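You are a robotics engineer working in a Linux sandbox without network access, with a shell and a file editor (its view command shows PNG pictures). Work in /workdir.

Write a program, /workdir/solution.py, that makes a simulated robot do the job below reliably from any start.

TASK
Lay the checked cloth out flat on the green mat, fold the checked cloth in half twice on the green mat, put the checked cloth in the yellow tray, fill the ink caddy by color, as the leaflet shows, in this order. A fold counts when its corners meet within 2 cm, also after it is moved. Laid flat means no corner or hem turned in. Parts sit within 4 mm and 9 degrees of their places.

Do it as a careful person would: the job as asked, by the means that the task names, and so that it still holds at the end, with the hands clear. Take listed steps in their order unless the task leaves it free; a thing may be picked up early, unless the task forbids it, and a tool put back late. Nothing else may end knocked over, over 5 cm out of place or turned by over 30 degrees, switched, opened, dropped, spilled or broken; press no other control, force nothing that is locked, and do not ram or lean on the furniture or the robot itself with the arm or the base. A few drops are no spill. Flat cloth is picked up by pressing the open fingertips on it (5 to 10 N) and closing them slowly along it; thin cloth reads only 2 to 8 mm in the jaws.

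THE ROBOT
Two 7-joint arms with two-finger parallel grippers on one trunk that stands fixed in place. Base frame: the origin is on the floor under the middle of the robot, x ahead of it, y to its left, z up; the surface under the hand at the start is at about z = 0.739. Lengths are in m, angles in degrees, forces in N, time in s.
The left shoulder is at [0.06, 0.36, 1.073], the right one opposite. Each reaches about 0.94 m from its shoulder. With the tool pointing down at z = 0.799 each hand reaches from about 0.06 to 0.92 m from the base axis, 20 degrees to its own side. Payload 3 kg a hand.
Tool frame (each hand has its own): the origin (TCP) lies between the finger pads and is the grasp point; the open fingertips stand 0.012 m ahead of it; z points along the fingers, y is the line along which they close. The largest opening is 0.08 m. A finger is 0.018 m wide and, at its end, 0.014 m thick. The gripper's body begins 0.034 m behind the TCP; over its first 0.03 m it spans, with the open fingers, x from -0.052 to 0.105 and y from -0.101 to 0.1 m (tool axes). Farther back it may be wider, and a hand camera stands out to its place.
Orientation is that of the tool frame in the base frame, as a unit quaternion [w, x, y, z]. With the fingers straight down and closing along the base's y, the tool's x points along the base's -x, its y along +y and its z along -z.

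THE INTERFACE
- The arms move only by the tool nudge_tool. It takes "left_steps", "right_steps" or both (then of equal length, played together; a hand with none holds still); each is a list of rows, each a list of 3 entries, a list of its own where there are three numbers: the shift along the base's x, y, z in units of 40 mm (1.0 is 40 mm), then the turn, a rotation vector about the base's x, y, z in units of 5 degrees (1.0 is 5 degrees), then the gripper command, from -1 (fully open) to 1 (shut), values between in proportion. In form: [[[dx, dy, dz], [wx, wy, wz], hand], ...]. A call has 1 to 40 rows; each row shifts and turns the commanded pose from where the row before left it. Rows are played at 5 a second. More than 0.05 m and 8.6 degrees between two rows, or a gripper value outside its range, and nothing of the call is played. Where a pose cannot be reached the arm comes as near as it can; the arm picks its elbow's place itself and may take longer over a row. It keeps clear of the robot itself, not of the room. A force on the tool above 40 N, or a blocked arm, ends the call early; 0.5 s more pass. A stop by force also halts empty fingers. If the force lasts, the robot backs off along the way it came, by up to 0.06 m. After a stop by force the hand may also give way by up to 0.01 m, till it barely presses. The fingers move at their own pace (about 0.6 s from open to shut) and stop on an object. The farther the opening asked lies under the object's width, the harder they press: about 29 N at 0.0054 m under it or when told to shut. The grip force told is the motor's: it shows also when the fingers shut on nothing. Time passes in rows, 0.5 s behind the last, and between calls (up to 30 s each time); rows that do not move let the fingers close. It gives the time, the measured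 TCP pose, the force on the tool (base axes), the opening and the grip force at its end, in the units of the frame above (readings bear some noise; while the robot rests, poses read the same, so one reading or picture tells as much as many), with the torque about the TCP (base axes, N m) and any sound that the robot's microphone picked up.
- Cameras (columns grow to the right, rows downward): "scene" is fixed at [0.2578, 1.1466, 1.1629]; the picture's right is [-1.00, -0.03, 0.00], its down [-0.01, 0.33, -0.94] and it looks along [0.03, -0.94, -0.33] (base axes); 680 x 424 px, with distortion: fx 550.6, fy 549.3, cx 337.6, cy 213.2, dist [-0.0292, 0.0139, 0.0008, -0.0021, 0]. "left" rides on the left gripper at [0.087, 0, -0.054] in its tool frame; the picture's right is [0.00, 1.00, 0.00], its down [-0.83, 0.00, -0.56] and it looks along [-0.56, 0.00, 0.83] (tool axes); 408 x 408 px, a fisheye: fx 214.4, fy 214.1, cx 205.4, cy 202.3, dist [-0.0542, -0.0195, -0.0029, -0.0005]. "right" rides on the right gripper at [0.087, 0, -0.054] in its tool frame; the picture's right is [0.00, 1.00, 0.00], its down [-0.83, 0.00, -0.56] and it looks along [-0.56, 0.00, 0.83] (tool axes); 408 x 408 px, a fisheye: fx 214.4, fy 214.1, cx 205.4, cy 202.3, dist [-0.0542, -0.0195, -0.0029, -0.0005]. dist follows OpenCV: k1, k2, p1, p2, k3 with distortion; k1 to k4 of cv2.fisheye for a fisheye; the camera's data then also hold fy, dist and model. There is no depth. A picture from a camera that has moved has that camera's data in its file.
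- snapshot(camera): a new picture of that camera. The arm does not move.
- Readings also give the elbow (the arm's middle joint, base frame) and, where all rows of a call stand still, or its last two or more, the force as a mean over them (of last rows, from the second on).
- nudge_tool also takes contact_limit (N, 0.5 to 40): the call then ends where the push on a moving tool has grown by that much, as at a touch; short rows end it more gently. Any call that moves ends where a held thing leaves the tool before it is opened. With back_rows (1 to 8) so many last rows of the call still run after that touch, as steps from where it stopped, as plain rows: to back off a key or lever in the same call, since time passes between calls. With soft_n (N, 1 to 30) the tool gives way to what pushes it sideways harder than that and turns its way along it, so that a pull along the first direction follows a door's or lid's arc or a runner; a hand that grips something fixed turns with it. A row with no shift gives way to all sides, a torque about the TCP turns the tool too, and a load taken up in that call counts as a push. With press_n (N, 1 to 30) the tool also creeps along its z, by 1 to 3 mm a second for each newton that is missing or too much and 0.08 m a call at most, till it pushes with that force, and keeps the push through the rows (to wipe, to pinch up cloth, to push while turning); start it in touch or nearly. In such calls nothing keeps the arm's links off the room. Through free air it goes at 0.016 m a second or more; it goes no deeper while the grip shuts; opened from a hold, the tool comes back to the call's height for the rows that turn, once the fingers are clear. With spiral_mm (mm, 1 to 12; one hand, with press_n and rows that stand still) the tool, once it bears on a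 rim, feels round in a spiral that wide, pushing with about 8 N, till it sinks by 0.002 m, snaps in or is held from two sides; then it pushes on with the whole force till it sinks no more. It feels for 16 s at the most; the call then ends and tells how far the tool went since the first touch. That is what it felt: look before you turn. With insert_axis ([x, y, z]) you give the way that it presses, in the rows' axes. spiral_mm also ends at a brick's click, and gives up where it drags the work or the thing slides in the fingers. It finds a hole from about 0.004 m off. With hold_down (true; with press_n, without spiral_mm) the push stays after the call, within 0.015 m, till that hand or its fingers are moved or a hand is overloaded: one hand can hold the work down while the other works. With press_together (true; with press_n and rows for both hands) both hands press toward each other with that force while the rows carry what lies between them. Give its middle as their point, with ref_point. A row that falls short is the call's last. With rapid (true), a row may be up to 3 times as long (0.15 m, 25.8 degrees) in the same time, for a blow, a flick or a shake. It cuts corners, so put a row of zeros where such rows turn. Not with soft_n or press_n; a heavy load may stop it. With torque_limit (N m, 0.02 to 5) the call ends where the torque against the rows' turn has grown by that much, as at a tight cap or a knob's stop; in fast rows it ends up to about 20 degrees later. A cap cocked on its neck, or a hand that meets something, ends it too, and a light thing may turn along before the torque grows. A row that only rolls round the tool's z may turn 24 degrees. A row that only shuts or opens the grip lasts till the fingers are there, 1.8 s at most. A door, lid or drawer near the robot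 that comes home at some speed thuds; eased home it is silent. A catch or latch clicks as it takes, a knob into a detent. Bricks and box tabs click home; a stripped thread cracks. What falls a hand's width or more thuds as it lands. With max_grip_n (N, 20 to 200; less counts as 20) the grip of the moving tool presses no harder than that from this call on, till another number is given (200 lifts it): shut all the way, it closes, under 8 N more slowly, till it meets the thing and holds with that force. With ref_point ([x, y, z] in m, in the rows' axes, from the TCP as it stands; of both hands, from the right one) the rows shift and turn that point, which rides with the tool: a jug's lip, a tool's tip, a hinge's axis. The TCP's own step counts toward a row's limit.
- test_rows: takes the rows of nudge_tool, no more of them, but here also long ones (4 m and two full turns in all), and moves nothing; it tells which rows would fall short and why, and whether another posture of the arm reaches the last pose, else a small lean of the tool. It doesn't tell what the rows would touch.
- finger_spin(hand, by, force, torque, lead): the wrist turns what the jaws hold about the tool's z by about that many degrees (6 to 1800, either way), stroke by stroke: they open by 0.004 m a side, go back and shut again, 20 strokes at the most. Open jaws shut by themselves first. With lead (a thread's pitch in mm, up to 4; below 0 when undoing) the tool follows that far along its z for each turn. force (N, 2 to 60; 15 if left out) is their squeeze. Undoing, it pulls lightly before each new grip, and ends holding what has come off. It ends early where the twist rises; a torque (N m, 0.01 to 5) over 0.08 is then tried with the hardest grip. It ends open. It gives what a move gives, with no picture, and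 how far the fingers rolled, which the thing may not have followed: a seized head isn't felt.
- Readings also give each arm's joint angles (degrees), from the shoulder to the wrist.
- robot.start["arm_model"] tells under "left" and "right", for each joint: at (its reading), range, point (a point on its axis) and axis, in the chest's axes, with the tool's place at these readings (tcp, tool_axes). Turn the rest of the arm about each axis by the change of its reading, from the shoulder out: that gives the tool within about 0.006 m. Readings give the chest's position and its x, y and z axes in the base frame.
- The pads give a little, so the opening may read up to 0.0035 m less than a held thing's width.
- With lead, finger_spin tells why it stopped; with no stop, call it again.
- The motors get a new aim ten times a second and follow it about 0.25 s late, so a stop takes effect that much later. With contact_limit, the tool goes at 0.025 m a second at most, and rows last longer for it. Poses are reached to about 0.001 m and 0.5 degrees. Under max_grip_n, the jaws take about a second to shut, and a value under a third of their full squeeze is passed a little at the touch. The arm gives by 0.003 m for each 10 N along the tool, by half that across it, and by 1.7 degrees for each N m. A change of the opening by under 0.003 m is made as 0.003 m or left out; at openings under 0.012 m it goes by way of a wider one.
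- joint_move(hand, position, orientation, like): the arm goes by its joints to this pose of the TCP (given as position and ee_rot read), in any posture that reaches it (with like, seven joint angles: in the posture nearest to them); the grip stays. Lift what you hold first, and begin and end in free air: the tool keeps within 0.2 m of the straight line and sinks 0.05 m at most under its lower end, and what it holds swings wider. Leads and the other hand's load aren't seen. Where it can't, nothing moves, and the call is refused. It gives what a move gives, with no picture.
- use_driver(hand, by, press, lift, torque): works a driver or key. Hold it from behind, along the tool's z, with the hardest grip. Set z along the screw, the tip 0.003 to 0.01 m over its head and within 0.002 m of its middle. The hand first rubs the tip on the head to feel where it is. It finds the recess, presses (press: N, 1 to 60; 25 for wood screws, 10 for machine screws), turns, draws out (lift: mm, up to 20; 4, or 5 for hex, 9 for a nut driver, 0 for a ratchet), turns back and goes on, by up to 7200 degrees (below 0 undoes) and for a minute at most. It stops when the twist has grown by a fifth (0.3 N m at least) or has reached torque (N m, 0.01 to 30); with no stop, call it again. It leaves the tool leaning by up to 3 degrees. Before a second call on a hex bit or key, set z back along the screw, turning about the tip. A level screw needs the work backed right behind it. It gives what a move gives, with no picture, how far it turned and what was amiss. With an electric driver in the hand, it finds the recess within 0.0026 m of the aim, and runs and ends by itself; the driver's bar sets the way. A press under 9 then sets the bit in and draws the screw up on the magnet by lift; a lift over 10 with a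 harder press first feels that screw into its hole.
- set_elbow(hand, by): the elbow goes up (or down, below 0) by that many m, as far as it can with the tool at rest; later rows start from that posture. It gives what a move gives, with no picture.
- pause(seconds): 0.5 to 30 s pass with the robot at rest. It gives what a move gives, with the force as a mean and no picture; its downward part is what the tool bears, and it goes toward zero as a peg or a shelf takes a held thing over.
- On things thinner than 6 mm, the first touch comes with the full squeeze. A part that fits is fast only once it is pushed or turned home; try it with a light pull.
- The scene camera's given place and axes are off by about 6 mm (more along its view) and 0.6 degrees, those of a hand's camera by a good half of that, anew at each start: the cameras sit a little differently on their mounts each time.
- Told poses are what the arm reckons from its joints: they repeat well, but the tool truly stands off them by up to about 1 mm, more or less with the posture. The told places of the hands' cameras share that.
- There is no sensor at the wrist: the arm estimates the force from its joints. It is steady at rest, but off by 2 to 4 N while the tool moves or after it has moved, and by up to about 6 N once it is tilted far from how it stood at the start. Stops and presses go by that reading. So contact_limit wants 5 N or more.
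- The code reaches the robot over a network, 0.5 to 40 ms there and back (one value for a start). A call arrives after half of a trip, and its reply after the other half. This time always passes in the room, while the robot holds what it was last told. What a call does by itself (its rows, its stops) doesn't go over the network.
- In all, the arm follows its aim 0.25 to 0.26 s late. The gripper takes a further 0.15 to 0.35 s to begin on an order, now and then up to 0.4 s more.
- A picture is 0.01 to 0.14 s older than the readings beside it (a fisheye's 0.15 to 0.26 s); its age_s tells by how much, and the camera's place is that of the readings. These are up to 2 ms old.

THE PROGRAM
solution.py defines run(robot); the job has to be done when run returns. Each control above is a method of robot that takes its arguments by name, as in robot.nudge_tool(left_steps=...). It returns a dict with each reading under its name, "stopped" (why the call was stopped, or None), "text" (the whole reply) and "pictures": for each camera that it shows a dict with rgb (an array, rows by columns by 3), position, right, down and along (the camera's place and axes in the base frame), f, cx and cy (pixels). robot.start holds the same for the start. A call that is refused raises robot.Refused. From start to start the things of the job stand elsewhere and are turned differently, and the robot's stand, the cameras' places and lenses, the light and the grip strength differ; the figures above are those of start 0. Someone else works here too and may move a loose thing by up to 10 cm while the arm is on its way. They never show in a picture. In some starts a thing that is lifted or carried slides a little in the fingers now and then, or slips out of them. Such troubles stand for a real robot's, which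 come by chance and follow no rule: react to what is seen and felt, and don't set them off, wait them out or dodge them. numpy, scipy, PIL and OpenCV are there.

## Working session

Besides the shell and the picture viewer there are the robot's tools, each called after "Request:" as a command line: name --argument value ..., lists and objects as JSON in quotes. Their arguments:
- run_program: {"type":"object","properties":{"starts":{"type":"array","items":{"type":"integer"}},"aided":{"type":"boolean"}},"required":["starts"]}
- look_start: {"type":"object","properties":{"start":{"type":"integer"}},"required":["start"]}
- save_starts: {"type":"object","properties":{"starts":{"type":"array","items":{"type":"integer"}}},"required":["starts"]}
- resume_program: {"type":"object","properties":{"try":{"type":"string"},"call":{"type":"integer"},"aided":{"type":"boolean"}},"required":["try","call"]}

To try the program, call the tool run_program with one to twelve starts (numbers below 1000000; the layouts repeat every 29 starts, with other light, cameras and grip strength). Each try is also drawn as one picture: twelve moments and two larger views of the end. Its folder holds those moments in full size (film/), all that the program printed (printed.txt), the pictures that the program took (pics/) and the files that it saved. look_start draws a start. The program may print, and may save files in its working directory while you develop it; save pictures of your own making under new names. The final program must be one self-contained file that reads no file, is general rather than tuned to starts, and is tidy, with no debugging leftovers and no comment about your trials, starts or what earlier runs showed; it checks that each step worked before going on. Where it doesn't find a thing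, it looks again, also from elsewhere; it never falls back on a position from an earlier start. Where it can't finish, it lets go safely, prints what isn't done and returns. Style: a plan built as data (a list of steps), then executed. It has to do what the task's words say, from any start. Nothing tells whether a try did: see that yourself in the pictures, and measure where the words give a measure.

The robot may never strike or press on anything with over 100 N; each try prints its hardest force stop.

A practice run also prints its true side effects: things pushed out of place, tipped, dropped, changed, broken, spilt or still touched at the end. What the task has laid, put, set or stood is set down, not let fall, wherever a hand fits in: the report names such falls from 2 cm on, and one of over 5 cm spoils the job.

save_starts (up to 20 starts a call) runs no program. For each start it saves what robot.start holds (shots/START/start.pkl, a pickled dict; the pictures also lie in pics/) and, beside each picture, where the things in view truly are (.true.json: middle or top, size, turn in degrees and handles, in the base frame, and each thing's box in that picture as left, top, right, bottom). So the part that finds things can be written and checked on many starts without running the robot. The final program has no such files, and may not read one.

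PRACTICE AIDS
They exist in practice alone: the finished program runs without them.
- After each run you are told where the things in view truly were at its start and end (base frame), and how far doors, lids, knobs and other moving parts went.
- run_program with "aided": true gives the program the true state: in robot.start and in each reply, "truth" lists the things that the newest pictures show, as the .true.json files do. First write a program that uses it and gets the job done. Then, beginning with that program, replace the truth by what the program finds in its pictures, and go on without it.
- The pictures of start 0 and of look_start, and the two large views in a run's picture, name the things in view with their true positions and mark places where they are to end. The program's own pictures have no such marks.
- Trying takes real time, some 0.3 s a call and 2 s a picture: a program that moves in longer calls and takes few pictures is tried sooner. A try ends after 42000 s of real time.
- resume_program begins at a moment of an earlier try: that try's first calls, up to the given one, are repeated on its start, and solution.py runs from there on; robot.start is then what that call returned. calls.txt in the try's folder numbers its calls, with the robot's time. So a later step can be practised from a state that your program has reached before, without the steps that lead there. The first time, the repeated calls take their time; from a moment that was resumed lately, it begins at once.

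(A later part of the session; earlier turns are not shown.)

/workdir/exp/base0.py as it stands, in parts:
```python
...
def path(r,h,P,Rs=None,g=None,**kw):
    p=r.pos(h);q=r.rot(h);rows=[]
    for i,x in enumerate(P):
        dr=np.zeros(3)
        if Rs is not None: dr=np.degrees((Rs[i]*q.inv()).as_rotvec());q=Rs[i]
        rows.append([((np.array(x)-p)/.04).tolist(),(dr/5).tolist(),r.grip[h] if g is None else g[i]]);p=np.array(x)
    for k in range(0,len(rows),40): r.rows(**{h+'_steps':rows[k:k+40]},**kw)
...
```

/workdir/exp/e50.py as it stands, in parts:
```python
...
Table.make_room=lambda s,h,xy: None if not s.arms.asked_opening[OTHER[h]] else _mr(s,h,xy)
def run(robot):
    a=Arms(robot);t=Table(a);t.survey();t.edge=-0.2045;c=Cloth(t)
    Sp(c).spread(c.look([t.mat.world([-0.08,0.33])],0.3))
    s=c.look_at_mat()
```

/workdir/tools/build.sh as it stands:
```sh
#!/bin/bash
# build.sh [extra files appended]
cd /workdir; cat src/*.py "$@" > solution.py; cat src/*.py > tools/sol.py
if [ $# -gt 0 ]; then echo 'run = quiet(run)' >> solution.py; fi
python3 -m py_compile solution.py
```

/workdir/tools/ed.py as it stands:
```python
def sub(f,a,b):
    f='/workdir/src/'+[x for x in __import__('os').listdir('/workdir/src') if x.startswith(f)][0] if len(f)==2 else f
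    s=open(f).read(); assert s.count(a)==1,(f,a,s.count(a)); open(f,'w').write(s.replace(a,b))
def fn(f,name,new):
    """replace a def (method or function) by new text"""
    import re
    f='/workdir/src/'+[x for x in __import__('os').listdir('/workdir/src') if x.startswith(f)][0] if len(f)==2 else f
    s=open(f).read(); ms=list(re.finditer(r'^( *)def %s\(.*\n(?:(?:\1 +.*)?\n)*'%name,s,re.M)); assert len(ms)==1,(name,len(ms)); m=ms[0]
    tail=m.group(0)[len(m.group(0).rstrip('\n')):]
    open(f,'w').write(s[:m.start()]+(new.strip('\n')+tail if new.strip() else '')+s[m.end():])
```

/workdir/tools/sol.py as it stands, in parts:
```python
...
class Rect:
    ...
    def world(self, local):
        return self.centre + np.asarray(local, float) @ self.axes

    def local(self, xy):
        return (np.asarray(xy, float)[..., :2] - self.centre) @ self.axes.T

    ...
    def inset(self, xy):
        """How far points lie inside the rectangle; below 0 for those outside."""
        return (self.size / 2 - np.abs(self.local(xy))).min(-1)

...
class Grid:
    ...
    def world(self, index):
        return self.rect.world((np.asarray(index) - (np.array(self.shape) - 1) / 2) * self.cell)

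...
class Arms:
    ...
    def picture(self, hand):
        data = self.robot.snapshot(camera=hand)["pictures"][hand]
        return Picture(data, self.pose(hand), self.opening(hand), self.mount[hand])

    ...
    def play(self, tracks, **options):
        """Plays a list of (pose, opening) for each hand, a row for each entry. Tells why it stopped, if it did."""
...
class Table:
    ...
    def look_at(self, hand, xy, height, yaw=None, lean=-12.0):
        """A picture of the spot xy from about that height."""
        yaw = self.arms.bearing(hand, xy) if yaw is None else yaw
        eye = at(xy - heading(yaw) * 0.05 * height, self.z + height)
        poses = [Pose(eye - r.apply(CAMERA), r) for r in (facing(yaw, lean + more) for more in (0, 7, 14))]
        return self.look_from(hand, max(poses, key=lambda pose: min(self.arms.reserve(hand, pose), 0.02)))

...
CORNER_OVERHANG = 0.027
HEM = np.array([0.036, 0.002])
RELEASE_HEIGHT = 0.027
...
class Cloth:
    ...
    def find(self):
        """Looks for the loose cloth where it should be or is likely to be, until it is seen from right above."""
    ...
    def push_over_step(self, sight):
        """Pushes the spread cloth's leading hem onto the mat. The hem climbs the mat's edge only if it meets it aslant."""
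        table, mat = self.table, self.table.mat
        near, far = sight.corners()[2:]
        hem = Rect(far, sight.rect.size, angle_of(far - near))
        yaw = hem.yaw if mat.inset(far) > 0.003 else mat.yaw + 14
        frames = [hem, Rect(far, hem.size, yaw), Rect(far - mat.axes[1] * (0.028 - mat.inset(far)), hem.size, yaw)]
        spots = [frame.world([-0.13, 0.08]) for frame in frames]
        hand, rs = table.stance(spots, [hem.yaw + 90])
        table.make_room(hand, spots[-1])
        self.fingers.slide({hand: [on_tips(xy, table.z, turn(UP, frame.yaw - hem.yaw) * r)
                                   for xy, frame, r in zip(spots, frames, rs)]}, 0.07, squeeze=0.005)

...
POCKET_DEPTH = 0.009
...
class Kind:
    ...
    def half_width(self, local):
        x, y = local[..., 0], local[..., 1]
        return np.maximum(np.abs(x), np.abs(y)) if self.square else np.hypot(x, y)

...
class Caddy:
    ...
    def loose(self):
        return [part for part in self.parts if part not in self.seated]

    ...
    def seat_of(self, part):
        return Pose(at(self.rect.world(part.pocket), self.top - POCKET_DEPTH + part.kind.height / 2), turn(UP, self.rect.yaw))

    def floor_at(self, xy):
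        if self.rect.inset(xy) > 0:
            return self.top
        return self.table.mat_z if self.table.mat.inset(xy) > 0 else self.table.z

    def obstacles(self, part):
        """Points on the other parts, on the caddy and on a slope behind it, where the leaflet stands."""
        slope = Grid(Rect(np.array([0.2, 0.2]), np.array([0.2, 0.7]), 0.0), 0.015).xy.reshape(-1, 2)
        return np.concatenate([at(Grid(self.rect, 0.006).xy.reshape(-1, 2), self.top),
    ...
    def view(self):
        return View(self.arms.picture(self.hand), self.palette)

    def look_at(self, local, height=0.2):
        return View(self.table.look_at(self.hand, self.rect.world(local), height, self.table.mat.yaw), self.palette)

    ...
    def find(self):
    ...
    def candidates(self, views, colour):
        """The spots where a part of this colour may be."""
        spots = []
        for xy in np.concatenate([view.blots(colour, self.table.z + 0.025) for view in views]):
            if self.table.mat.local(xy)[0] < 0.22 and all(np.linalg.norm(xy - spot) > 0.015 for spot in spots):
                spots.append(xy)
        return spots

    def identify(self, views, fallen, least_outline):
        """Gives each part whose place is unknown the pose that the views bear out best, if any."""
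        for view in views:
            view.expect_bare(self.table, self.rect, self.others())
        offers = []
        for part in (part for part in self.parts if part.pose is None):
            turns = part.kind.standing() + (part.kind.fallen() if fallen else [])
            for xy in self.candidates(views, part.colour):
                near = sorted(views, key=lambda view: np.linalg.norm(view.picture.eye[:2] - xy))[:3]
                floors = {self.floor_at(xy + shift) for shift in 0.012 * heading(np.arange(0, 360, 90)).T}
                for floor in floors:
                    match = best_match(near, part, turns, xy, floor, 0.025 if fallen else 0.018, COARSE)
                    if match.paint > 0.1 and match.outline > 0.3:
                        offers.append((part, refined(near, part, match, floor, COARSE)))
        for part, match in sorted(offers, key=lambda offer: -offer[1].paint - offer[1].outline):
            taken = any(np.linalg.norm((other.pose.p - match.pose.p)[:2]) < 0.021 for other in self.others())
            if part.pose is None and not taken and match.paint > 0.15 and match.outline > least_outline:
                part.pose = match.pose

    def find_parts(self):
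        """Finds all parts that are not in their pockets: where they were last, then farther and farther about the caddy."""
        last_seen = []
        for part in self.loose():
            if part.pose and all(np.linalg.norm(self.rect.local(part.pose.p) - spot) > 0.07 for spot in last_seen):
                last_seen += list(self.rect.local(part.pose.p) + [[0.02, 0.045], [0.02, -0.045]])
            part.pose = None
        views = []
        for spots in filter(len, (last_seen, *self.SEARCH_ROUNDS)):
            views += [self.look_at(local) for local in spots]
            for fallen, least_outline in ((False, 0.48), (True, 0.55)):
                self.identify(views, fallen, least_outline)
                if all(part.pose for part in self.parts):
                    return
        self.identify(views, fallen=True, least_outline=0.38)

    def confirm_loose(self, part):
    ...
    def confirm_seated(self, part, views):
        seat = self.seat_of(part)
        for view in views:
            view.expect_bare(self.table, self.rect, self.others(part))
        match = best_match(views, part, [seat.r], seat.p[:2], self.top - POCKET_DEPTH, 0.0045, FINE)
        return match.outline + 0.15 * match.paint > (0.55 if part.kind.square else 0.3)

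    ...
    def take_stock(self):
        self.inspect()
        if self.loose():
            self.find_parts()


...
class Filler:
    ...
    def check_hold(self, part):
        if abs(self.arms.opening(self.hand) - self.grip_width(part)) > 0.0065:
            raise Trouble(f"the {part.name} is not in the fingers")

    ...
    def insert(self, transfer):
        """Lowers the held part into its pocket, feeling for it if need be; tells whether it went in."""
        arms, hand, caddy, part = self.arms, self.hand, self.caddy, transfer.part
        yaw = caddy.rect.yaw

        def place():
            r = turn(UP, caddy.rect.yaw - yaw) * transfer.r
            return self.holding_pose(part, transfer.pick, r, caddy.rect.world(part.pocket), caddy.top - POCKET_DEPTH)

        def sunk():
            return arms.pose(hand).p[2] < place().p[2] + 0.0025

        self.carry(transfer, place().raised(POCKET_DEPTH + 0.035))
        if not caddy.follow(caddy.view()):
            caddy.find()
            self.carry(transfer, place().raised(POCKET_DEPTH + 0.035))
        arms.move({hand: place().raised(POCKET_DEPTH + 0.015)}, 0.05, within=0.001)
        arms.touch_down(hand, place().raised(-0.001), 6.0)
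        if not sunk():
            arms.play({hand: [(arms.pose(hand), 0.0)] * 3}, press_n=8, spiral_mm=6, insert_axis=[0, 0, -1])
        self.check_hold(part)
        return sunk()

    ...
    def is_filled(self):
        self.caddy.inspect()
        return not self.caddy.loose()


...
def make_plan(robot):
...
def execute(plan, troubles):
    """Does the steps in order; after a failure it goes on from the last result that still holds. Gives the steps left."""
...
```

```bash
cd /workdir && cp -r src src_bak_1430 && python3 - <<'EOF'
import sys; sys.path.insert(0,'tools')
from ed import *
sub('60','HEM = np.array([0.036, 0.002])','HEM = np.array([0.038, 0.002])')
sub('60','''        spots = [frame.world([-0.13, 0.08]) for frame in frames]
''','''        short_of_mat = max(0.043 + 0.18 * np.sin(np.radians(yaw - mat.yaw)), 0.08)
        spots = [frame.world([-0.13, short_of_mat]) for frame in frames]
''')
# parts: pockets are places where a missing part may be
sub('80','''            for xy in self.candidates(views, part.colour):
                near = sorted(views, key=lambda view: np.linalg.norm(view.picture.eye[:2] - xy))[:3]
''','''            for xy in self.candidates(views, part.colour):
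                near = sorted(views, key=lambda view: np.linalg.norm(view.picture.eye[:2] - xy))[:3]
''')
EOF
cat exp/devp.py exp/e47.py | head -120; cat tools/fs.sh
```

```text
# ---- parts hooks
def _tp(part):
    t = TRUTH.get(part.name.replace('refill', 'ink refill').replace('cube', 'ink cube'))
    return t
def _err(part):
    t = _tp(part)
    return (mm(part.pose.p - t['centre']) + (' tilt %d/%d' % (part.tilt, t['tilt']) if t['tilt'] + part.tilt > 3 else '')) if t and part.pose else '-' if part.pose else 'NONE'
def after(cls, name, f):
    g = getattr(cls, name)
    def _w(self, *a, **k):
        r = g(self, *a, **k); f(self, r, *a); return r
    setattr(cls, name, _w)
_LM = [None]
_bm = best_match
def best_match(*a):
    _LM[0] = _bm(*a); return _LM[0]
_SH = [0]
after(View, 'fit_caddy', lambda s, r, *a: _SH.__setitem__(0, r[1]))
after(Caddy, 'fit_camera', lambda s, r: log('mount', (s.arms.mount[s.hand] * 1000).round(1)))
after(Caddy, 'find', lambda s, r: log('%.0f c%d caddy' % (s.arms.state['clock'], _CALLS[0]), mm(s.table.mat.local(s.rect.centre)), '%.2f' % _SH[0]))
after(Caddy, 'find_parts', lambda s, r: log('%.0f c%d #%d parts' % (s.arms.state['clock'], _CALLS[0], _N[0]), *[_err(p) for p in s.loose()]))
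after(Caddy, 'confirm_loose', lambda s, r, p: log('%.0f c%d #%d' % (s.arms.state['clock'], _CALLS[0], _N[0]), p.name, r, _err(p), '%.2f %.2f' % (_LM[0].paint, _LM[0].outline), 'yaw %.0f lean %.0f' % (s.arms.pose(s.hand).yaw, np.degrees(np.arcsin(-s.arms.pose(s.hand).r.apply([1, 0, 0])[2])))))
after(Caddy, 'confirm_seated', lambda s, r, p, v: log('    seated', p.name, r, mm((_LM[0].pose.p - s.seat_of(p).p)[:2]), '%.2f' % _LM[0].outline, 'cad %.2f' % _SH[0]))
after(Filler, 'set_down', lambda s, r, *a: log('    set down'))
_print=print
def print(*a,**k):
    if 'file' in k: return _print(*a,**k)
    log('>>',*a)
    if not a[0].startswith('Done'): _print(*a)
for _n in ('fold_again','stow'): watch(Cloth,_n)
#!/bin/bash
cd /workdir; for d in runs/$1*; do echo "${d#runs/}: $(grep -E "pat HALF|fold_again|stow|>> (Tr|Not)" $d/log.txt | grep -v '!!' | head -${2:-8} | sed -E 's/^[0-9]+ c[0-9]+ #[0-9]+ //; s/ALL4 //; s/ 0\.[0-9]+$//;s/pat HALF/H/;s/fold_again/Q/;s/stow/T/;s/ x[0-9-]+//;s/\],\[/ /g;s/\[\[/(/;s/\]\]/)/' | cut -c1-70 | paste -sd'|')"; done
```

```bash
cd /workdir && grep -h "seated" runs/117_start*/log.txt | head -30; ls runs/117_start21 | tail -50 | tr '\n' ' '; ls tools
```

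```text
    seated pink refill True [2,1] 0.50 cad 0.57
    seated blue refill True [1,0] 0.62 cad 0.53
    seated yellow refill True [1,0] 0.49 cad 0.59
    seated pink dauber True [2,-1] 0.55 cad 0.53
    seated blue dauber True [3,-1] 0.67 cad 0.50
    seated yellow dauber True [1,-2] 0.63 cad 0.52
    seated blue cube True [4,1] 0.62 cad 0.37
    seated pink cube True [-1,-1] 0.58 cad 0.41
    seated yellow cube True [1,-1] 0.71 cad 0.35
    seated pink refill True [3,3] 0.50 cad 0.30
    seated blue refill True [1,1] 0.66 cad 0.30
    seated yellow refill True [0,1] 0.54 cad 0.30
    seated pink dauber True [2,1] 0.55 cad 0.30
    seated blue dauber True [2,-1] 0.63 cad 0.30
    seated yellow dauber True [2,1] 0.64 cad 0.30
    seated blue cube True [2,-1] 0.84 cad 0.30
    seated pink cube True [0,1] 0.73 cad 0.30
    seated yellow cube True [1,0] 0.82 cad 0.30
    seated pink refill True [1,1] 0.51 cad 0.65
    seated blue refill True [2,1] 0.64 cad 0.55
    seated yellow refill True [3,0] 0.64 cad 0.59
    seated pink dauber True [3,1] 0.51 cad 0.58
    seated blue dauber True [3,0] 0.66 cad 0.52
    seated yellow dauber True [2,-3] 0.66 cad 0.56
    seated pink cube True [2,1] 0.66 cad 0.54
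    seated blue cube True [2,-1] 0.73 cad 0.43
    seated yellow cube True [1,-1] 0.64 cad 0.44
    seated pink refill True [1,1] 0.42 cad 0.39
    seated blue refill True [2,-1] 0.58 cad 0.39
    seated yellow refill True [3,0] 0.51 cad 0.39
snap254_r_take_stock.find_parts.pkl snap255_r_take_stock.find_parts.pkl snap256_r_take_stock.find_parts.pkl snap257_r_take_stock.find_parts.pkl snap258_r_take_stock.find_parts.pkl snap259_r_take_stock.find_parts.pkl snap260_r_inspect.find.pkl snap261_r_is_filled.inspect.pkl snap262_r_is_filled.inspect.pkl snap263_r_inspect.find.pkl snap264_r_take_stock.inspect.pkl snap265_r_take_stock.inspect.pkl snap266_r_take_stock.find_parts.pkl snap267_r_take_stock.find_parts.pkl snap268_r_take_stock.find_parts.pkl snap269_r_take_stock.find_parts.pkl snap270_r_take_stock.find_parts.pkl snap271_r_take_stock.find_parts.pkl snap272_r_take_stock.find_parts.pkl snap273_r_take_stock.find_parts.pkl snap274_r_take_stock.find_parts.pkl snap275_r_take_stock.find_parts.pkl snap276_r_take_stock.find_parts.pkl snap277_r_take_stock.find_parts.pkl snap278_r_take_stock.find_parts.pkl snap279_r_take_stock.find_parts.pkl snap280_r_inspect.find.pkl snap281_r_is_filled.inspect.pkl snap282_r_is_filled.inspect.pkl snap283_r_inspect.find.pkl snap284_r_take_stock.inspect.pkl snap285_r_take_stock.inspect.pkl snap286_r_take_stock.find_parts.pkl snap287_r_take_stock.find_parts.pkl snap288_r_take_stock.find_parts.pkl snap289_r_take_stock.find_parts.pkl snap290_r_take_stock.find_parts.pkl snap291_r_take_stock.find_parts.pkl snap292_r_take_stock.find_parts.pkl snap293_r_take_stock.find_parts.pkl snap294_r_take_stock.find_parts.pkl snap295_r_take_stock.find_parts.pkl snap296_r_take_stock.find_parts.pkl snap297_r_take_stock.find_parts.pkl snap298_r_take_stock.find_parts.pkl snap299_r_take_stock.find_parts.pkl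 snap300_r_inspect.find.pkl snap301_r_is_filled.inspect.pkl snap302_r_is_filled.inspect.pkl solution.py build.sh
c1.py
c10.py
c2.py
c3.py
c4.py
c5.py
c6.py
c7.py
c8.py
c9.py
common.py
cs.py
ed.py
f2.py
fm.py
fs.sh
h.py
h2.py
hv.sh
lg.sh
pv.py
sn.py
sol.py
st.sh
sv.sh
t1.py
t10.py
t11.py
t2.py
t3.py
t4.py
t5.py
t9.py
z1.py
z2.py
z3.py
z4.py
z5.py
zm.py
```

```bash
cd /workdir && python3 - <<'EOF'
import sys; sys.path.insert(0,'tools')
from ed import *
fn('80','floor_at','''
    def floor_at(self, xy):
        if any(part.kind.half_width(self.rect.local(xy) - part.pocket) < part.kind.width / 2 for part in self.loose()):
            return self.top - POCKET_DEPTH
        if self.rect.inset(xy) > 0:
            return self.top
        return self.table.mat_z if self.table.mat.inset(xy) > 0 else self.table.z
''')
sub('80','''                    return
        self.identify(views, fallen=True, least_outline=0.38)''','''                    return
        self.inspect(self.seated + [part for part in self.parts if part.pose is None])
        self.identify(views, fallen=True, least_outline=0.38)''')
fn('80','inspect','''
    def inspect(self, parts):
        """Finds the caddy anew, and counts as seated those of the parts that are seen in their pockets."""
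        self.find()
        views = [self.look_at((-0.07, aside), 0.18) for aside in (0.035, -0.035) if parts]
        self.seated = [part for part in parts if self.confirm_seated(part, views)]
        for part in self.seated:
            part.pose = self.seat_of(part)
''')
sub('80','''        self.inspect()
        if self.loose():''','''        self.inspect(self.seated)
        if self.loose():''')
sub('80','self.caddy.inspect()','self.caddy.inspect(self.caddy.seated)')
sub('80','''        if not sunk():
            arms.play(''','''        if not sunk():
            self.check_hold(part)
            arms.play(''')
sub('90','''def run(robot):
    for step in execute(make_plan(robot), (Trouble, robot.Refused)):
''','''def run(robot):
    *job, retreat = make_plan(robot)
    troubles = (Trouble, robot.Refused)
    for step in execute(job, troubles) + execute([retreat], troubles):
''')
EOF
tools/build.sh && echo ok; cat exp/e50.py exp/devh.py exp/devs.py exp/devc.py
```

```text
ok
def inward_at(sight,tip):
    near=sight.grid.xy[sight.mask&(np.linalg.norm(sight.grid.xy-tip,axis=-1)<0.045)]
    return unit(near.mean(0)-tip)
def is_clear(t,pose):
    corners=pose.p+pose.r.apply(BODY_CORNERS);x,y=t.mat.local(corners).T;z=corners[:,2]-t.z
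    return (x-z/LEAFLET_SLOPE).max()<0.185 and not np.any((y<-0.21)&(z<0.07))
class Sp:
    def __init__(s,c): s.c=c;s.t=c.table;s.a=c.arms;s.f=c.fingers
    def grip(s,hand,sight,tip,swings,W=0.05):
        t=s.t;inward=inward_at(sight,tip);spot=tip+(W/2+0.016)*inward
        if t.mat.local(tip)[0]<t.edge+0.003: return
        for sw in swings:
            r=t.leaning(hand,[spot],angle_of(inward)+90*SIDE[hand]+sw)
            p=on_tips(spot,t.mat_z,r)
            if not t.shortfall(hand,[spot],r) and is_clear(t,p): log('   grip',hand,mm(t.mat.local(tip)),'inward %.0f'%angle_of(inward),sw);return p
    def take(s,hand,p,W=0.05):
        s.f.hover({hand:p},W,0.13);s.f.pinch({hand:p},W);s.a.picture(hand)
        return s.f.holding([hand])
    def take_tip(s,hand,look,pick):
        for W in (0.06,0.076):
            sight=Sight(s.t,[s.t.look_at(hand,*look)])
            if s.take(hand,s.grip(hand,sight,pick(sight.outline),(0,20,-20,40,-40,60,-60,180),W),W): return
        raise Trouble('missed')
    def stretch(s,x,h,yaw):
        t,a,f=s.t,s.a,s.f;lane=t.mat.shifted(s.c.HOME)
        span=np.linalg.norm(a.pose('left').p-a.pose('right').p)
        def pose(k,sp): return on_tips(lane.world([x,SIDE[k]*sp/2+0.03]),t.mat_z+h,facing(t.mat.yaw-SIDE[k]*yaw))
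        a.lift(HANDS,0.1)
        f.draw({k:pose(k,span) for k in HANDS},0.15)
        hrep(t,'hang')
        st=a.glide({k:pose(k,0.4) for k in HANDS},0.025,contact_limit=6)
        sp=np.linalg.norm(a.pose('left').p-a.pose('right').p)
        log('   span %.3f %.3f'%(span,sp),bool(st),[a.state[k+'_contact_force'] for k in HANDS],[a.opening(k) for k in HANDS])
        hrep(t,'stretched')
        return sp-0.012
    def spread(s,sight):
        t,a,f,c=s.t,s.a,s.f,s.c;mat=t.mat
        first='left' if mat.centre[1]>-0.05 else 'right';second=OTHER[first];sd=SIDE[first]
        order=np.argsort(-np.linalg.norm(sight.outline-sight.middle,axis=1))[::5]
        p=next(filter(None,(s.grip(first,sight,sight.outline[k],(0,180)) for k in order)))
        t.make_room(first,p.p);t.make_room(first,mat.world([0,0.08-0.22*sd]));s.take(first,p)
        a.lift([first],0.2)
        way=[a.within_reach(first,on_tips(mat.world([-0.05,0.09+sd*y]),t.mat_z+np.interp(y,[-0.24,0.14,0.2],[0.42,0.05,0.02]),facing(mat.yaw))) for y in np.linspace(-0.24,0.2,24)]
        f.draw({first:way[0]},0.15);hrep(t,'hang');f.carry({first:way});hrep(t,'laid1')
        s.take_tip(second,(mat.world([-0.05,0.09-0.17*sd]),0.25,mat.yaw),lambda o:o[np.linalg.norm(o-a.pose(first).p[:2],axis=1).argmax()])
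        span=s.stretch(0.0,0.28,20)
        lane=mat.shifted([0,0.06])
        def lay(xs,hs,yaw,span):
            up={k:t.leaning(k,lane.world([[x,SIDE[k]*span/2] for x in xs]),mat.yaw-SIDE[k]*yaw) for k in HANDS}
            o=np.argsort(xs)
            ways={k:[on_tips(lane.world([x,SIDE[k]*span/2]),t.mat_z+np.interp(x,np.array(xs)[o],np.array(hs)[o]),up[k]) for x in np.linspace(xs[0],xs[-1],24)] for k in HANDS}
            f.draw({k:w[0] for k,w in ways.items()});f.carry(ways)
        lay([0.11,-0.1,-0.16],[0.25,0.05,0.02],20,span);hrep(t,'laid2')
        f.let_go([first],-mat.axes[0])
        s.take_tip(first,(mat.world([0.03,0.06+0.08*sd]),0.25,mat.yaw-45*sd),lambda o:o[mat.local(o)[:,0].argmax()])
        span=s.stretch(-0.15,0.32,45)
        lane=mat.shifted(c.HOME)
        lay([-0.2,0.03,0.09],[0.28,0.04,0.015],45,span);hrep(t,'laid3')
        for k in HANDS: f.unpleat([k],heading(mat.yaw+45*SIDE[k]))
        hrep(t,'end')
_mr=Table.make_room
Table.make_room=lambda s,h,xy: None if not s.arms.asked_opening[OTHER[h]] else _mr(s,h,xy)
def run(robot):
    a=Arms(robot);t=Table(a);t.survey();t.edge=-0.2045;c=Cloth(t)
    Sp(c).spread(c.look([t.mat.world([-0.08,0.33])],0.3))
    s=c.look_at_mat()
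def loc(t):
    c=true_cloth();return mm(np.c_[t.mat.local(c),c[:,2]-t.mat_z])
def hrep(t,tag):
    scene(t.arms,tag,zoom=130,quietly=True);log('%.0f'%t.arms.state['clock'],'c%d'%_CALLS[0],'#%d'%_N[0],tag,loc(t),TRUTH['checked cloth']['lies_open'])
def shape(t,tag):
    scene(t.arms,tag,zoom=110,quietly=True);c=true_cloth()*1000;D=np.linalg.norm(c[:,None]-c,axis=-1)
    log('%.0f'%t.arms.state['clock'],'c%d'%_CALLS[0],'#%d'%_N[0],tag,[int(D[i,i-1]) for i in range(4)],[int(D[0,2]),int(D[1,3])],'top %.0f'%(1000*(TRUTH['checked cloth']['top_z']-t.mat_z)),TRUTH['checked cloth']['lies_open'])
def stretch(c,spots,by,force=8):
    t,a,f=c.table,c.arms,c.fingers
    out=unit(spots['left']-spots['right'])
    starts={h:on_tips(xy,t.mat_z,t.leaning(h,[xy],angle_of(-out*SIDE[h]))) for h,xy in spots.items()}
    t.travel({h:p.shifted(at(out*SIDE[h]*0.02,0.12)) for h,p in starts.items()})
    f.hover(starts,0.012);f.land(starts)
    st=a.play({h:[(Pose(a.pose(h).p+at(out*SIDE[h]*d,0),p.r),0.012) for d in np.r_[0,0,np.linspace(0,by/2,10),by/2,by/2]] for h,p in starts.items()},press_n=force)
    shape(t,'  pulled');log('   ',st,[a.state[h+'_contact_force'] for h in HANDS])
    a.lift(HANDS,0.03)
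PRESS=8
_ch=Cloth.choose_hold
def _c(self,*a):
    r=_ch(self,*a);log('   hold',r[0].hand,r[0].yaw,r[0].lean,'%.2f'%r[1],r[2]);return r
Cloth.choose_hold=_c
_to=Fingers.take_overhang
def _t(self,hold,*a):
    try: _to(self,hold,*a)
    finally: self.arms.picture(hold.hand);log('   tilt %.0f'%np.degrees(np.arccos(-self.arms.pose(hold.hand).r.apply(UP)[2])))
Fingers.take_overhang=_t
def rep(a,tag):
    scene(a,tag,quietly=True);log('%.0f'%a.state['clock'],'c%d'%_CALLS[0],'#%d'%_N[0],tag,fold_report(),'top %.0f'%(1000*(TRUTH['checked cloth']['top_z']-a.tab.mat_z)))
def d_press(t,f,xy,yaw,force,rows=10,opening=0.0,floor=None,to=None,hands=HANDS):
    a=t.arms; floor=t.mat_z if floor is None else floor
    hand,rs=t.stance([xy]+([to] if to is not None else []),[yaw],hands); r=rs[0]
    t.make_room(hand,xy)
    p={hand:on_tips(xy,floor,r)}
    f.hover(p,opening);f.land(p)
    s=a.pose(hand); d=at(to-xy,0) if to is not None else np.zeros(3)
    a.play({hand:[(Pose(s.p+d*k,r),opening) for k in np.r_[0,np.linspace(0,1,rows)]]},press_n=force,insert_axis=[0,0,-1])
    rep(a,'  down')
    a.lift([hand],0.04)
class _S:
    def smooth(self, start, end, floor, hands=HANDS):
        """Smooths the cloth from start to end, in strokes of one finger while the other holds it down."""
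        ahead, length = unit(end - start), np.linalg.norm(end - start) - FINGER_THICKNESS
        strokes = int(np.ceil(length / FULL_OPENING))
        stride = length / strokes
        spots = [start + ahead * (FINGER_THICKNESS / 2 + stride * k) for k in range(strokes)]
        hand, rs = self.table.stance([xy + ahead * stride / 4 for xy in spots], [angle_of(ahead) + 90], hands)
        self.table.make_room(hand, min(start, end, key=lambda xy: SIDE[hand] * xy[1]))
        for xy, r in zip(spots, rs):
            pose = {hand: on_tips(xy, floor, r)}
            self.hover(pose, 0.002, 0.09 if xy is spots[0] else 0.0)
            self.land(pose)
            self.arms.play({hand: [(self.arms.pose(hand).shifted(at(ahead, 0) * opening / 2), opening)
                                   for opening in np.linspace(0.01, stride, 9)]}, press_n=PRESS, insert_axis=[0, 0, -1])
            self.arms.lift([hand], self.HOVER)

Fingers.smooth=_S.smooth
```

```bash
cd /workdir && ls -d runs/1[01]*start4 runs/09*start{4,15,20} runs/1[01]*start15 2>/dev/null | tr '\n' ' '; for r in runs/106_start4 runs/107_start4 runs/108_start4; do echo $r; cat $r/log.txt 2>/dev/null | cut -c1-170 | head -30; done; cat tools/sn.py | head -40
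```

```text
runs/094_start15 runs/094_start20 runs/094_start4 runs/095_start4 runs/096_start15 runs/096_start4 runs/097_start15 runs/097_start20 runs/097_start4 runs/098_start15 runs/099_start4 runs/103_start4 runs/106_start4 runs/107_start4 runs/108_start4 runs/109_start4 runs/106_start4
168 c1 #1 begin [275, 287, 287, 283] [411, 389] top 20 0.95
   sight [2, 3] at [-1,17] size [291,292] yaw 2.1 area 0.94 gaps [5,15,1,4]
199 c20 #4 slide 11.8 sides [274, 285, 287, 284] top 20 0.95
199 c21 #5 squared [274, 285, 287, 284] [410, 389] top 20 0.95
   sight [6, 7] at [11,29] size [291,295] yaw 0.8 area 0.94 gaps [2,18,2,4]
224 c36 #8   pulled [288, 292, 290, 288] [429, 390] top 20 0.97
    None [[-1.6, 1.1, 8.8], [2.1, 1.7, 8.4]]
225 c38 #9 str02 [282, 292, 288, 286] [422, 389] top 20 0.96
   sight [10, 11] at [14,33] size [293,298] yaw 0.2 area 0.96 gaps [1,19,4,5]
251 c53 #12   pulled [301, 301, 293, 295] [408, 434] top 9 1.0
    None [[3.4, -0.3, 7.2], [-3.6, 1.6, 7.6]]
252 c55 #13 str13 [286, 289, 289, 285] [401, 411] top 16 0.94
   sight [14, 15] at [20,29] size [289,291] yaw 1.9 area 0.93 gaps [10,3,5,2]
281 c70 #16   pulled [291, 287, 289, 305] [410, 419] top 10 0.95
    None [[-5.6, 0.8, 8.7], [4.3, -0.3, 8.6]]
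282 c72 #17 str01 [285, 287, 292, 295] [407, 412] top 16 0.94
   sight [18, 19] at [19,31] size [291,289] yaw 1.7 area 0.95 gaps [3,3,2,1]
   !! 300.3 travel.move.glide left hand out of reach, approached as far as the arm can: row 24 (row 24: the arm would meet the other arm; sh
   !! 301.2 travel.move.glide left hand out of reach, approached as far as the arm can: row 1 (row 1: the arm would meet the other arm; shor
   !! 301.9 travel.move.glide left hand out of reach, approached as far as the arm can: row 1 (row 1: the arm would meet the other arm; shor
>> CRASH Trouble('a hand cannot reach its goal') [('run', 2123), ('stretch', 2111), ('travel', 567), ('move', 390)]
runs/107_start4
251 c1 #1 begin [301, 301, 293, 295] [408, 434] top 9 1.0
282 c2 #2 held [301, 301, 293, 295] [408, 434] top 9 1.0
283 c4 #3 free [286, 288, 289, 286] [401, 411] top 16 0.93
303 c5 #4 later [286, 288, 289, 286] [401, 411] top 16 0.93
runs/108_start4
252 c2 #1 free [286, 289, 289, 285] [401, 411] top 16 0.94
   sight [2, 3] at [20,29] size [289,290] yaw 1.9 area 0.93 gaps [9,3,5,2]
276 c18 #4 slide 11.8 sides [287, 287, 289, 286] top 16 0.94
276 c19 #5 squared [287, 287, 289, 286] [403, 410] top 16 0.94
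   sight [6, 7] at [17,32] size [287,292] yaw 2.6 area 0.93 gaps [8,2,5,1]
   sight [8] at [16,29] size [284,284] yaw 1.6 area 0.74 gaps [5,9,78,66]
   sight [9] at [19,9] size [288,232] yaw 0.3 area 0.70 gaps [49,46,2,4]
309 c38 #10 pinch 2.2 1.9 sides [287, 261, 290, 233] top 49 0.81
311 c40 #11 draw sides [287, 188, 290, 154] top 109
313 c42 #12 draw HALF [[-23,-5,-5],[-34,-31,-28]] top 186
321 c46 #13 let_go HALF [[-11,-14,-8],[20,-10,-7]] top 23 0.49
340 c53 #14 pat HALF [[-12,-14,-8],[21,-11,-7]] top 14 0.5
   sight [15, 16] at [-61,33] size [150,289] yaw 2.5 area 0.48 gaps [10,3,6,0]
   hold left -90 0 0.09 -26
   sight [17, 18] at [-61,33] size [150,289] yaw 2.1 area 0.48 gaps [9,2,6,1]
366 c69 #19 slide HALF [[3,9,-24],[-9,-20,-7]] top 15 0.49
   sight [20] at [-60,96] size [250,150] yaw 1.4 area 0.41 gaps [2,7,2,9]
   follow [2,4] 1.6
388 c83 #21 take_overhang 3.6 HALF [[-24,7,-23],[-9,-20,-6]] top 45 0.48
   tilt 30
400 c88 #23 fold_again ALL4 36 [[-16,15,3],[-23,-5,0],[1,7,24]] x680 top 27 0.26
   sight [24] at [-1,98] size [154,149] yaw 2.8 area 0.26 gaps [4,3,4,3]
   hold left -90 0 0.00 20
   sight [27] at [-1,97] size [154,149] yaw 2.9 area 0.26 gaps [4,3,4,3]
429 c105 #28 slide ALL4 40 [[18,0,11],[13,19,4],[-1,-5,33]] x375 top 25 0.26
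   sight [29] at [-120,3] size [149,149] yaw 44.7 area 0.24 gaps [4,40,2,2]
   follow [3,4] 1.4
455 c120 #30 take_overhang 3.6 ALL4 69 [[16,0,-26],[-2,19,-57],[1,-9,6]] x385 top 48 0.26
   tilt 30
457 c123 #32 draw sides [139, 11, 31, 109] top 105
import sys
from common import *
# usage: sn.py [-s size] [-c cols] run[,n,n-m..] ...
args=sys.argv[1:];size=300;cols=4
while args[0].startswith('-'):
    if args[0]=='-s': size=int(args[1])
    if args[0]=='-c': cols=int(args[1])
    args=args[2:]
ims=[]
for run in args:
  run,*sel=run.split(',')
  S=set()
  for s in sel:
    a,*b=s.split('-');S|=set(range(int(a),int(b[0] if b else a)+1))
  for n,o in snaps(run):
    if S and int(n.split('_')[0]) not in S: continue
    im=pic(o)['rgb']
    if im.shape[1]>500:
        c=o.get('focus')
        if c is None: im=im[80:340,130:390]
        else:
            u,v=project(pic(o),c).astype(int);r=o.get('zoom',110);u=np.clip(u,r,680-r);v=np.clip(v,r,424-r);im=im[v-r:v+r,u-r:u+r]
    else: im=im[::-1,::-1]
    ims.append(lab(cv2.resize(im,(size,size),interpolation=cv2.INTER_AREA if im.shape[0]>size else cv2.INTER_CUBIC),n[:size//10]))
save('a',grid(ims,cols))
```

```bash
cd /workdir/tools && cat ../runs/097_start4/log.txt | cut -c1-150; cat ../runs/109_start4/log.txt | cut -c1-150 | head; python3 sn.py -s 300 -c 5 097_start4,12-30 108_start4,1,2,14,15,23,24
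```

```text
survey Rect(centre=array([ 0.6099, -0.0383]), size=array([0.3686, 0.4086]), yaw=np.float64(7.112305243215671)) 0.7438 {'left': array([ 0.0019,  0.0056
   sight [12] at [-110,326] size [136,155] yaw -26.2 area 0.21 gaps [32,5,39,5]
   grip left [-124,444] inward -92 0
68 c40 #13 pinch 3.4 sides [55, 195, 162, 87] top 62 0.27
75 c44 #15 hang [[-147,-126,367],[-121,-107,166],[-13,-40,175],[-112,-54,372]] 0.19
81 c46 #16 laid1 [[-135,324,19],[-107,50,3],[15,166,1],[-47,266,2]] 0.46
   sight [17] at [-38,148] size [161,177] yaw 29.4 area 0.31 gaps [2,11,25,15]
   grip right [-107,50] inward 62 0
104 c56 #18 pinch 3.4 2.4 sides [109, 251, 148, 118] top 55 0.48
108 c60 #20 hang [[-88,165,251],[-3,-64,264],[46,-2,86],[22,209,226]] 0.32
   span 0.204 0.214 True [[2.0, -5.0, -0.4], [-0.3, 5.5, -1.3]] [0.0034, 0.0024]
110 c62 #21 stretched [[-95,175,263],[-4,-69,262],[60,2,88],[27,214,226]] 0.36
117 c65 #22 laid2 [[-189,185,1],[-162,-65,1],[58,-24,10],[-86,218,22]] 0.67
120 c68 #23 let_go 2.4 sides [155, 229, 223, 282] top 41 0.73
   sight [24] at [-84,70] size [215,275] yaw 10.6 area 0.61 gaps [42,40,2,10]
   grip left [58,-24] inward 170 0
144 c79 #25 pinch 2.4 2.4 sides [225, 226, 189, 243] top 44 0.69
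149 c83 #27 hang [[-188,-91,96],[-145,-46,297],[-152,154,315],[-177,171,87]] 0.19
   span 0.177 0.188 True [[1.4, -2.3, 0.4], [0.0, 3.3, -0.8]] [0.0024, 0.0024]
150 c85 #28 stretched [[-179,-89,95],[-144,-52,298],[-152,160,316],[-179,169,89]] 0.19
157 c88 #29 laid3 [[-141,-139,12],[101,-81,1],[88,124,10],[-154,134,20]] 0.84
162 c93 #30 unpleat 2.4 sides [274, 247, 254, 285] top 36 0.89
168 c98 #31 unpleat sides [275, 287, 287, 283] top 20 0.95
168 c99 #32 end [[-141,-138,12],[146,-119,4],[133,168,6],[-148,137,20]] 0.95
   sight [33, 34] at [-1,18] size [291,294] yaw 2.2 area 0.94 gaps [4,17,3,5]
252 c2 #1 free [286, 288, 287, 285] [401, 410] top 16 0.93
   sight [2, 3] at [22,26] size [288,292] yaw 2.0 area 0.94 gaps [9,2,4,1]
   !! 350.4 _w.run.pat stopped in row 19 (right hand): the force on the tool passed its limit at 42 N (the readings are from after th
442 c57 #4 patted [288, 288, 289, 286] [403, 411] top 16 0.94
   sight [5, 6] at [24,27] size [287,293] yaw 1.6 area 0.94 gaps [9,3,5,1]
   !! 457.3 _w.run.pat stopped in row 32 (right hand): the force on the tool passed its limit at 40 N (the readings are from after th
628 c110 #7 patted [287, 290, 289, 289] [405, 412] top 16 0.95
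   sight [8, 9] at [29,29] size [292,290] yaw 2.2 area 0.94 gaps [10,2,4,1]
```

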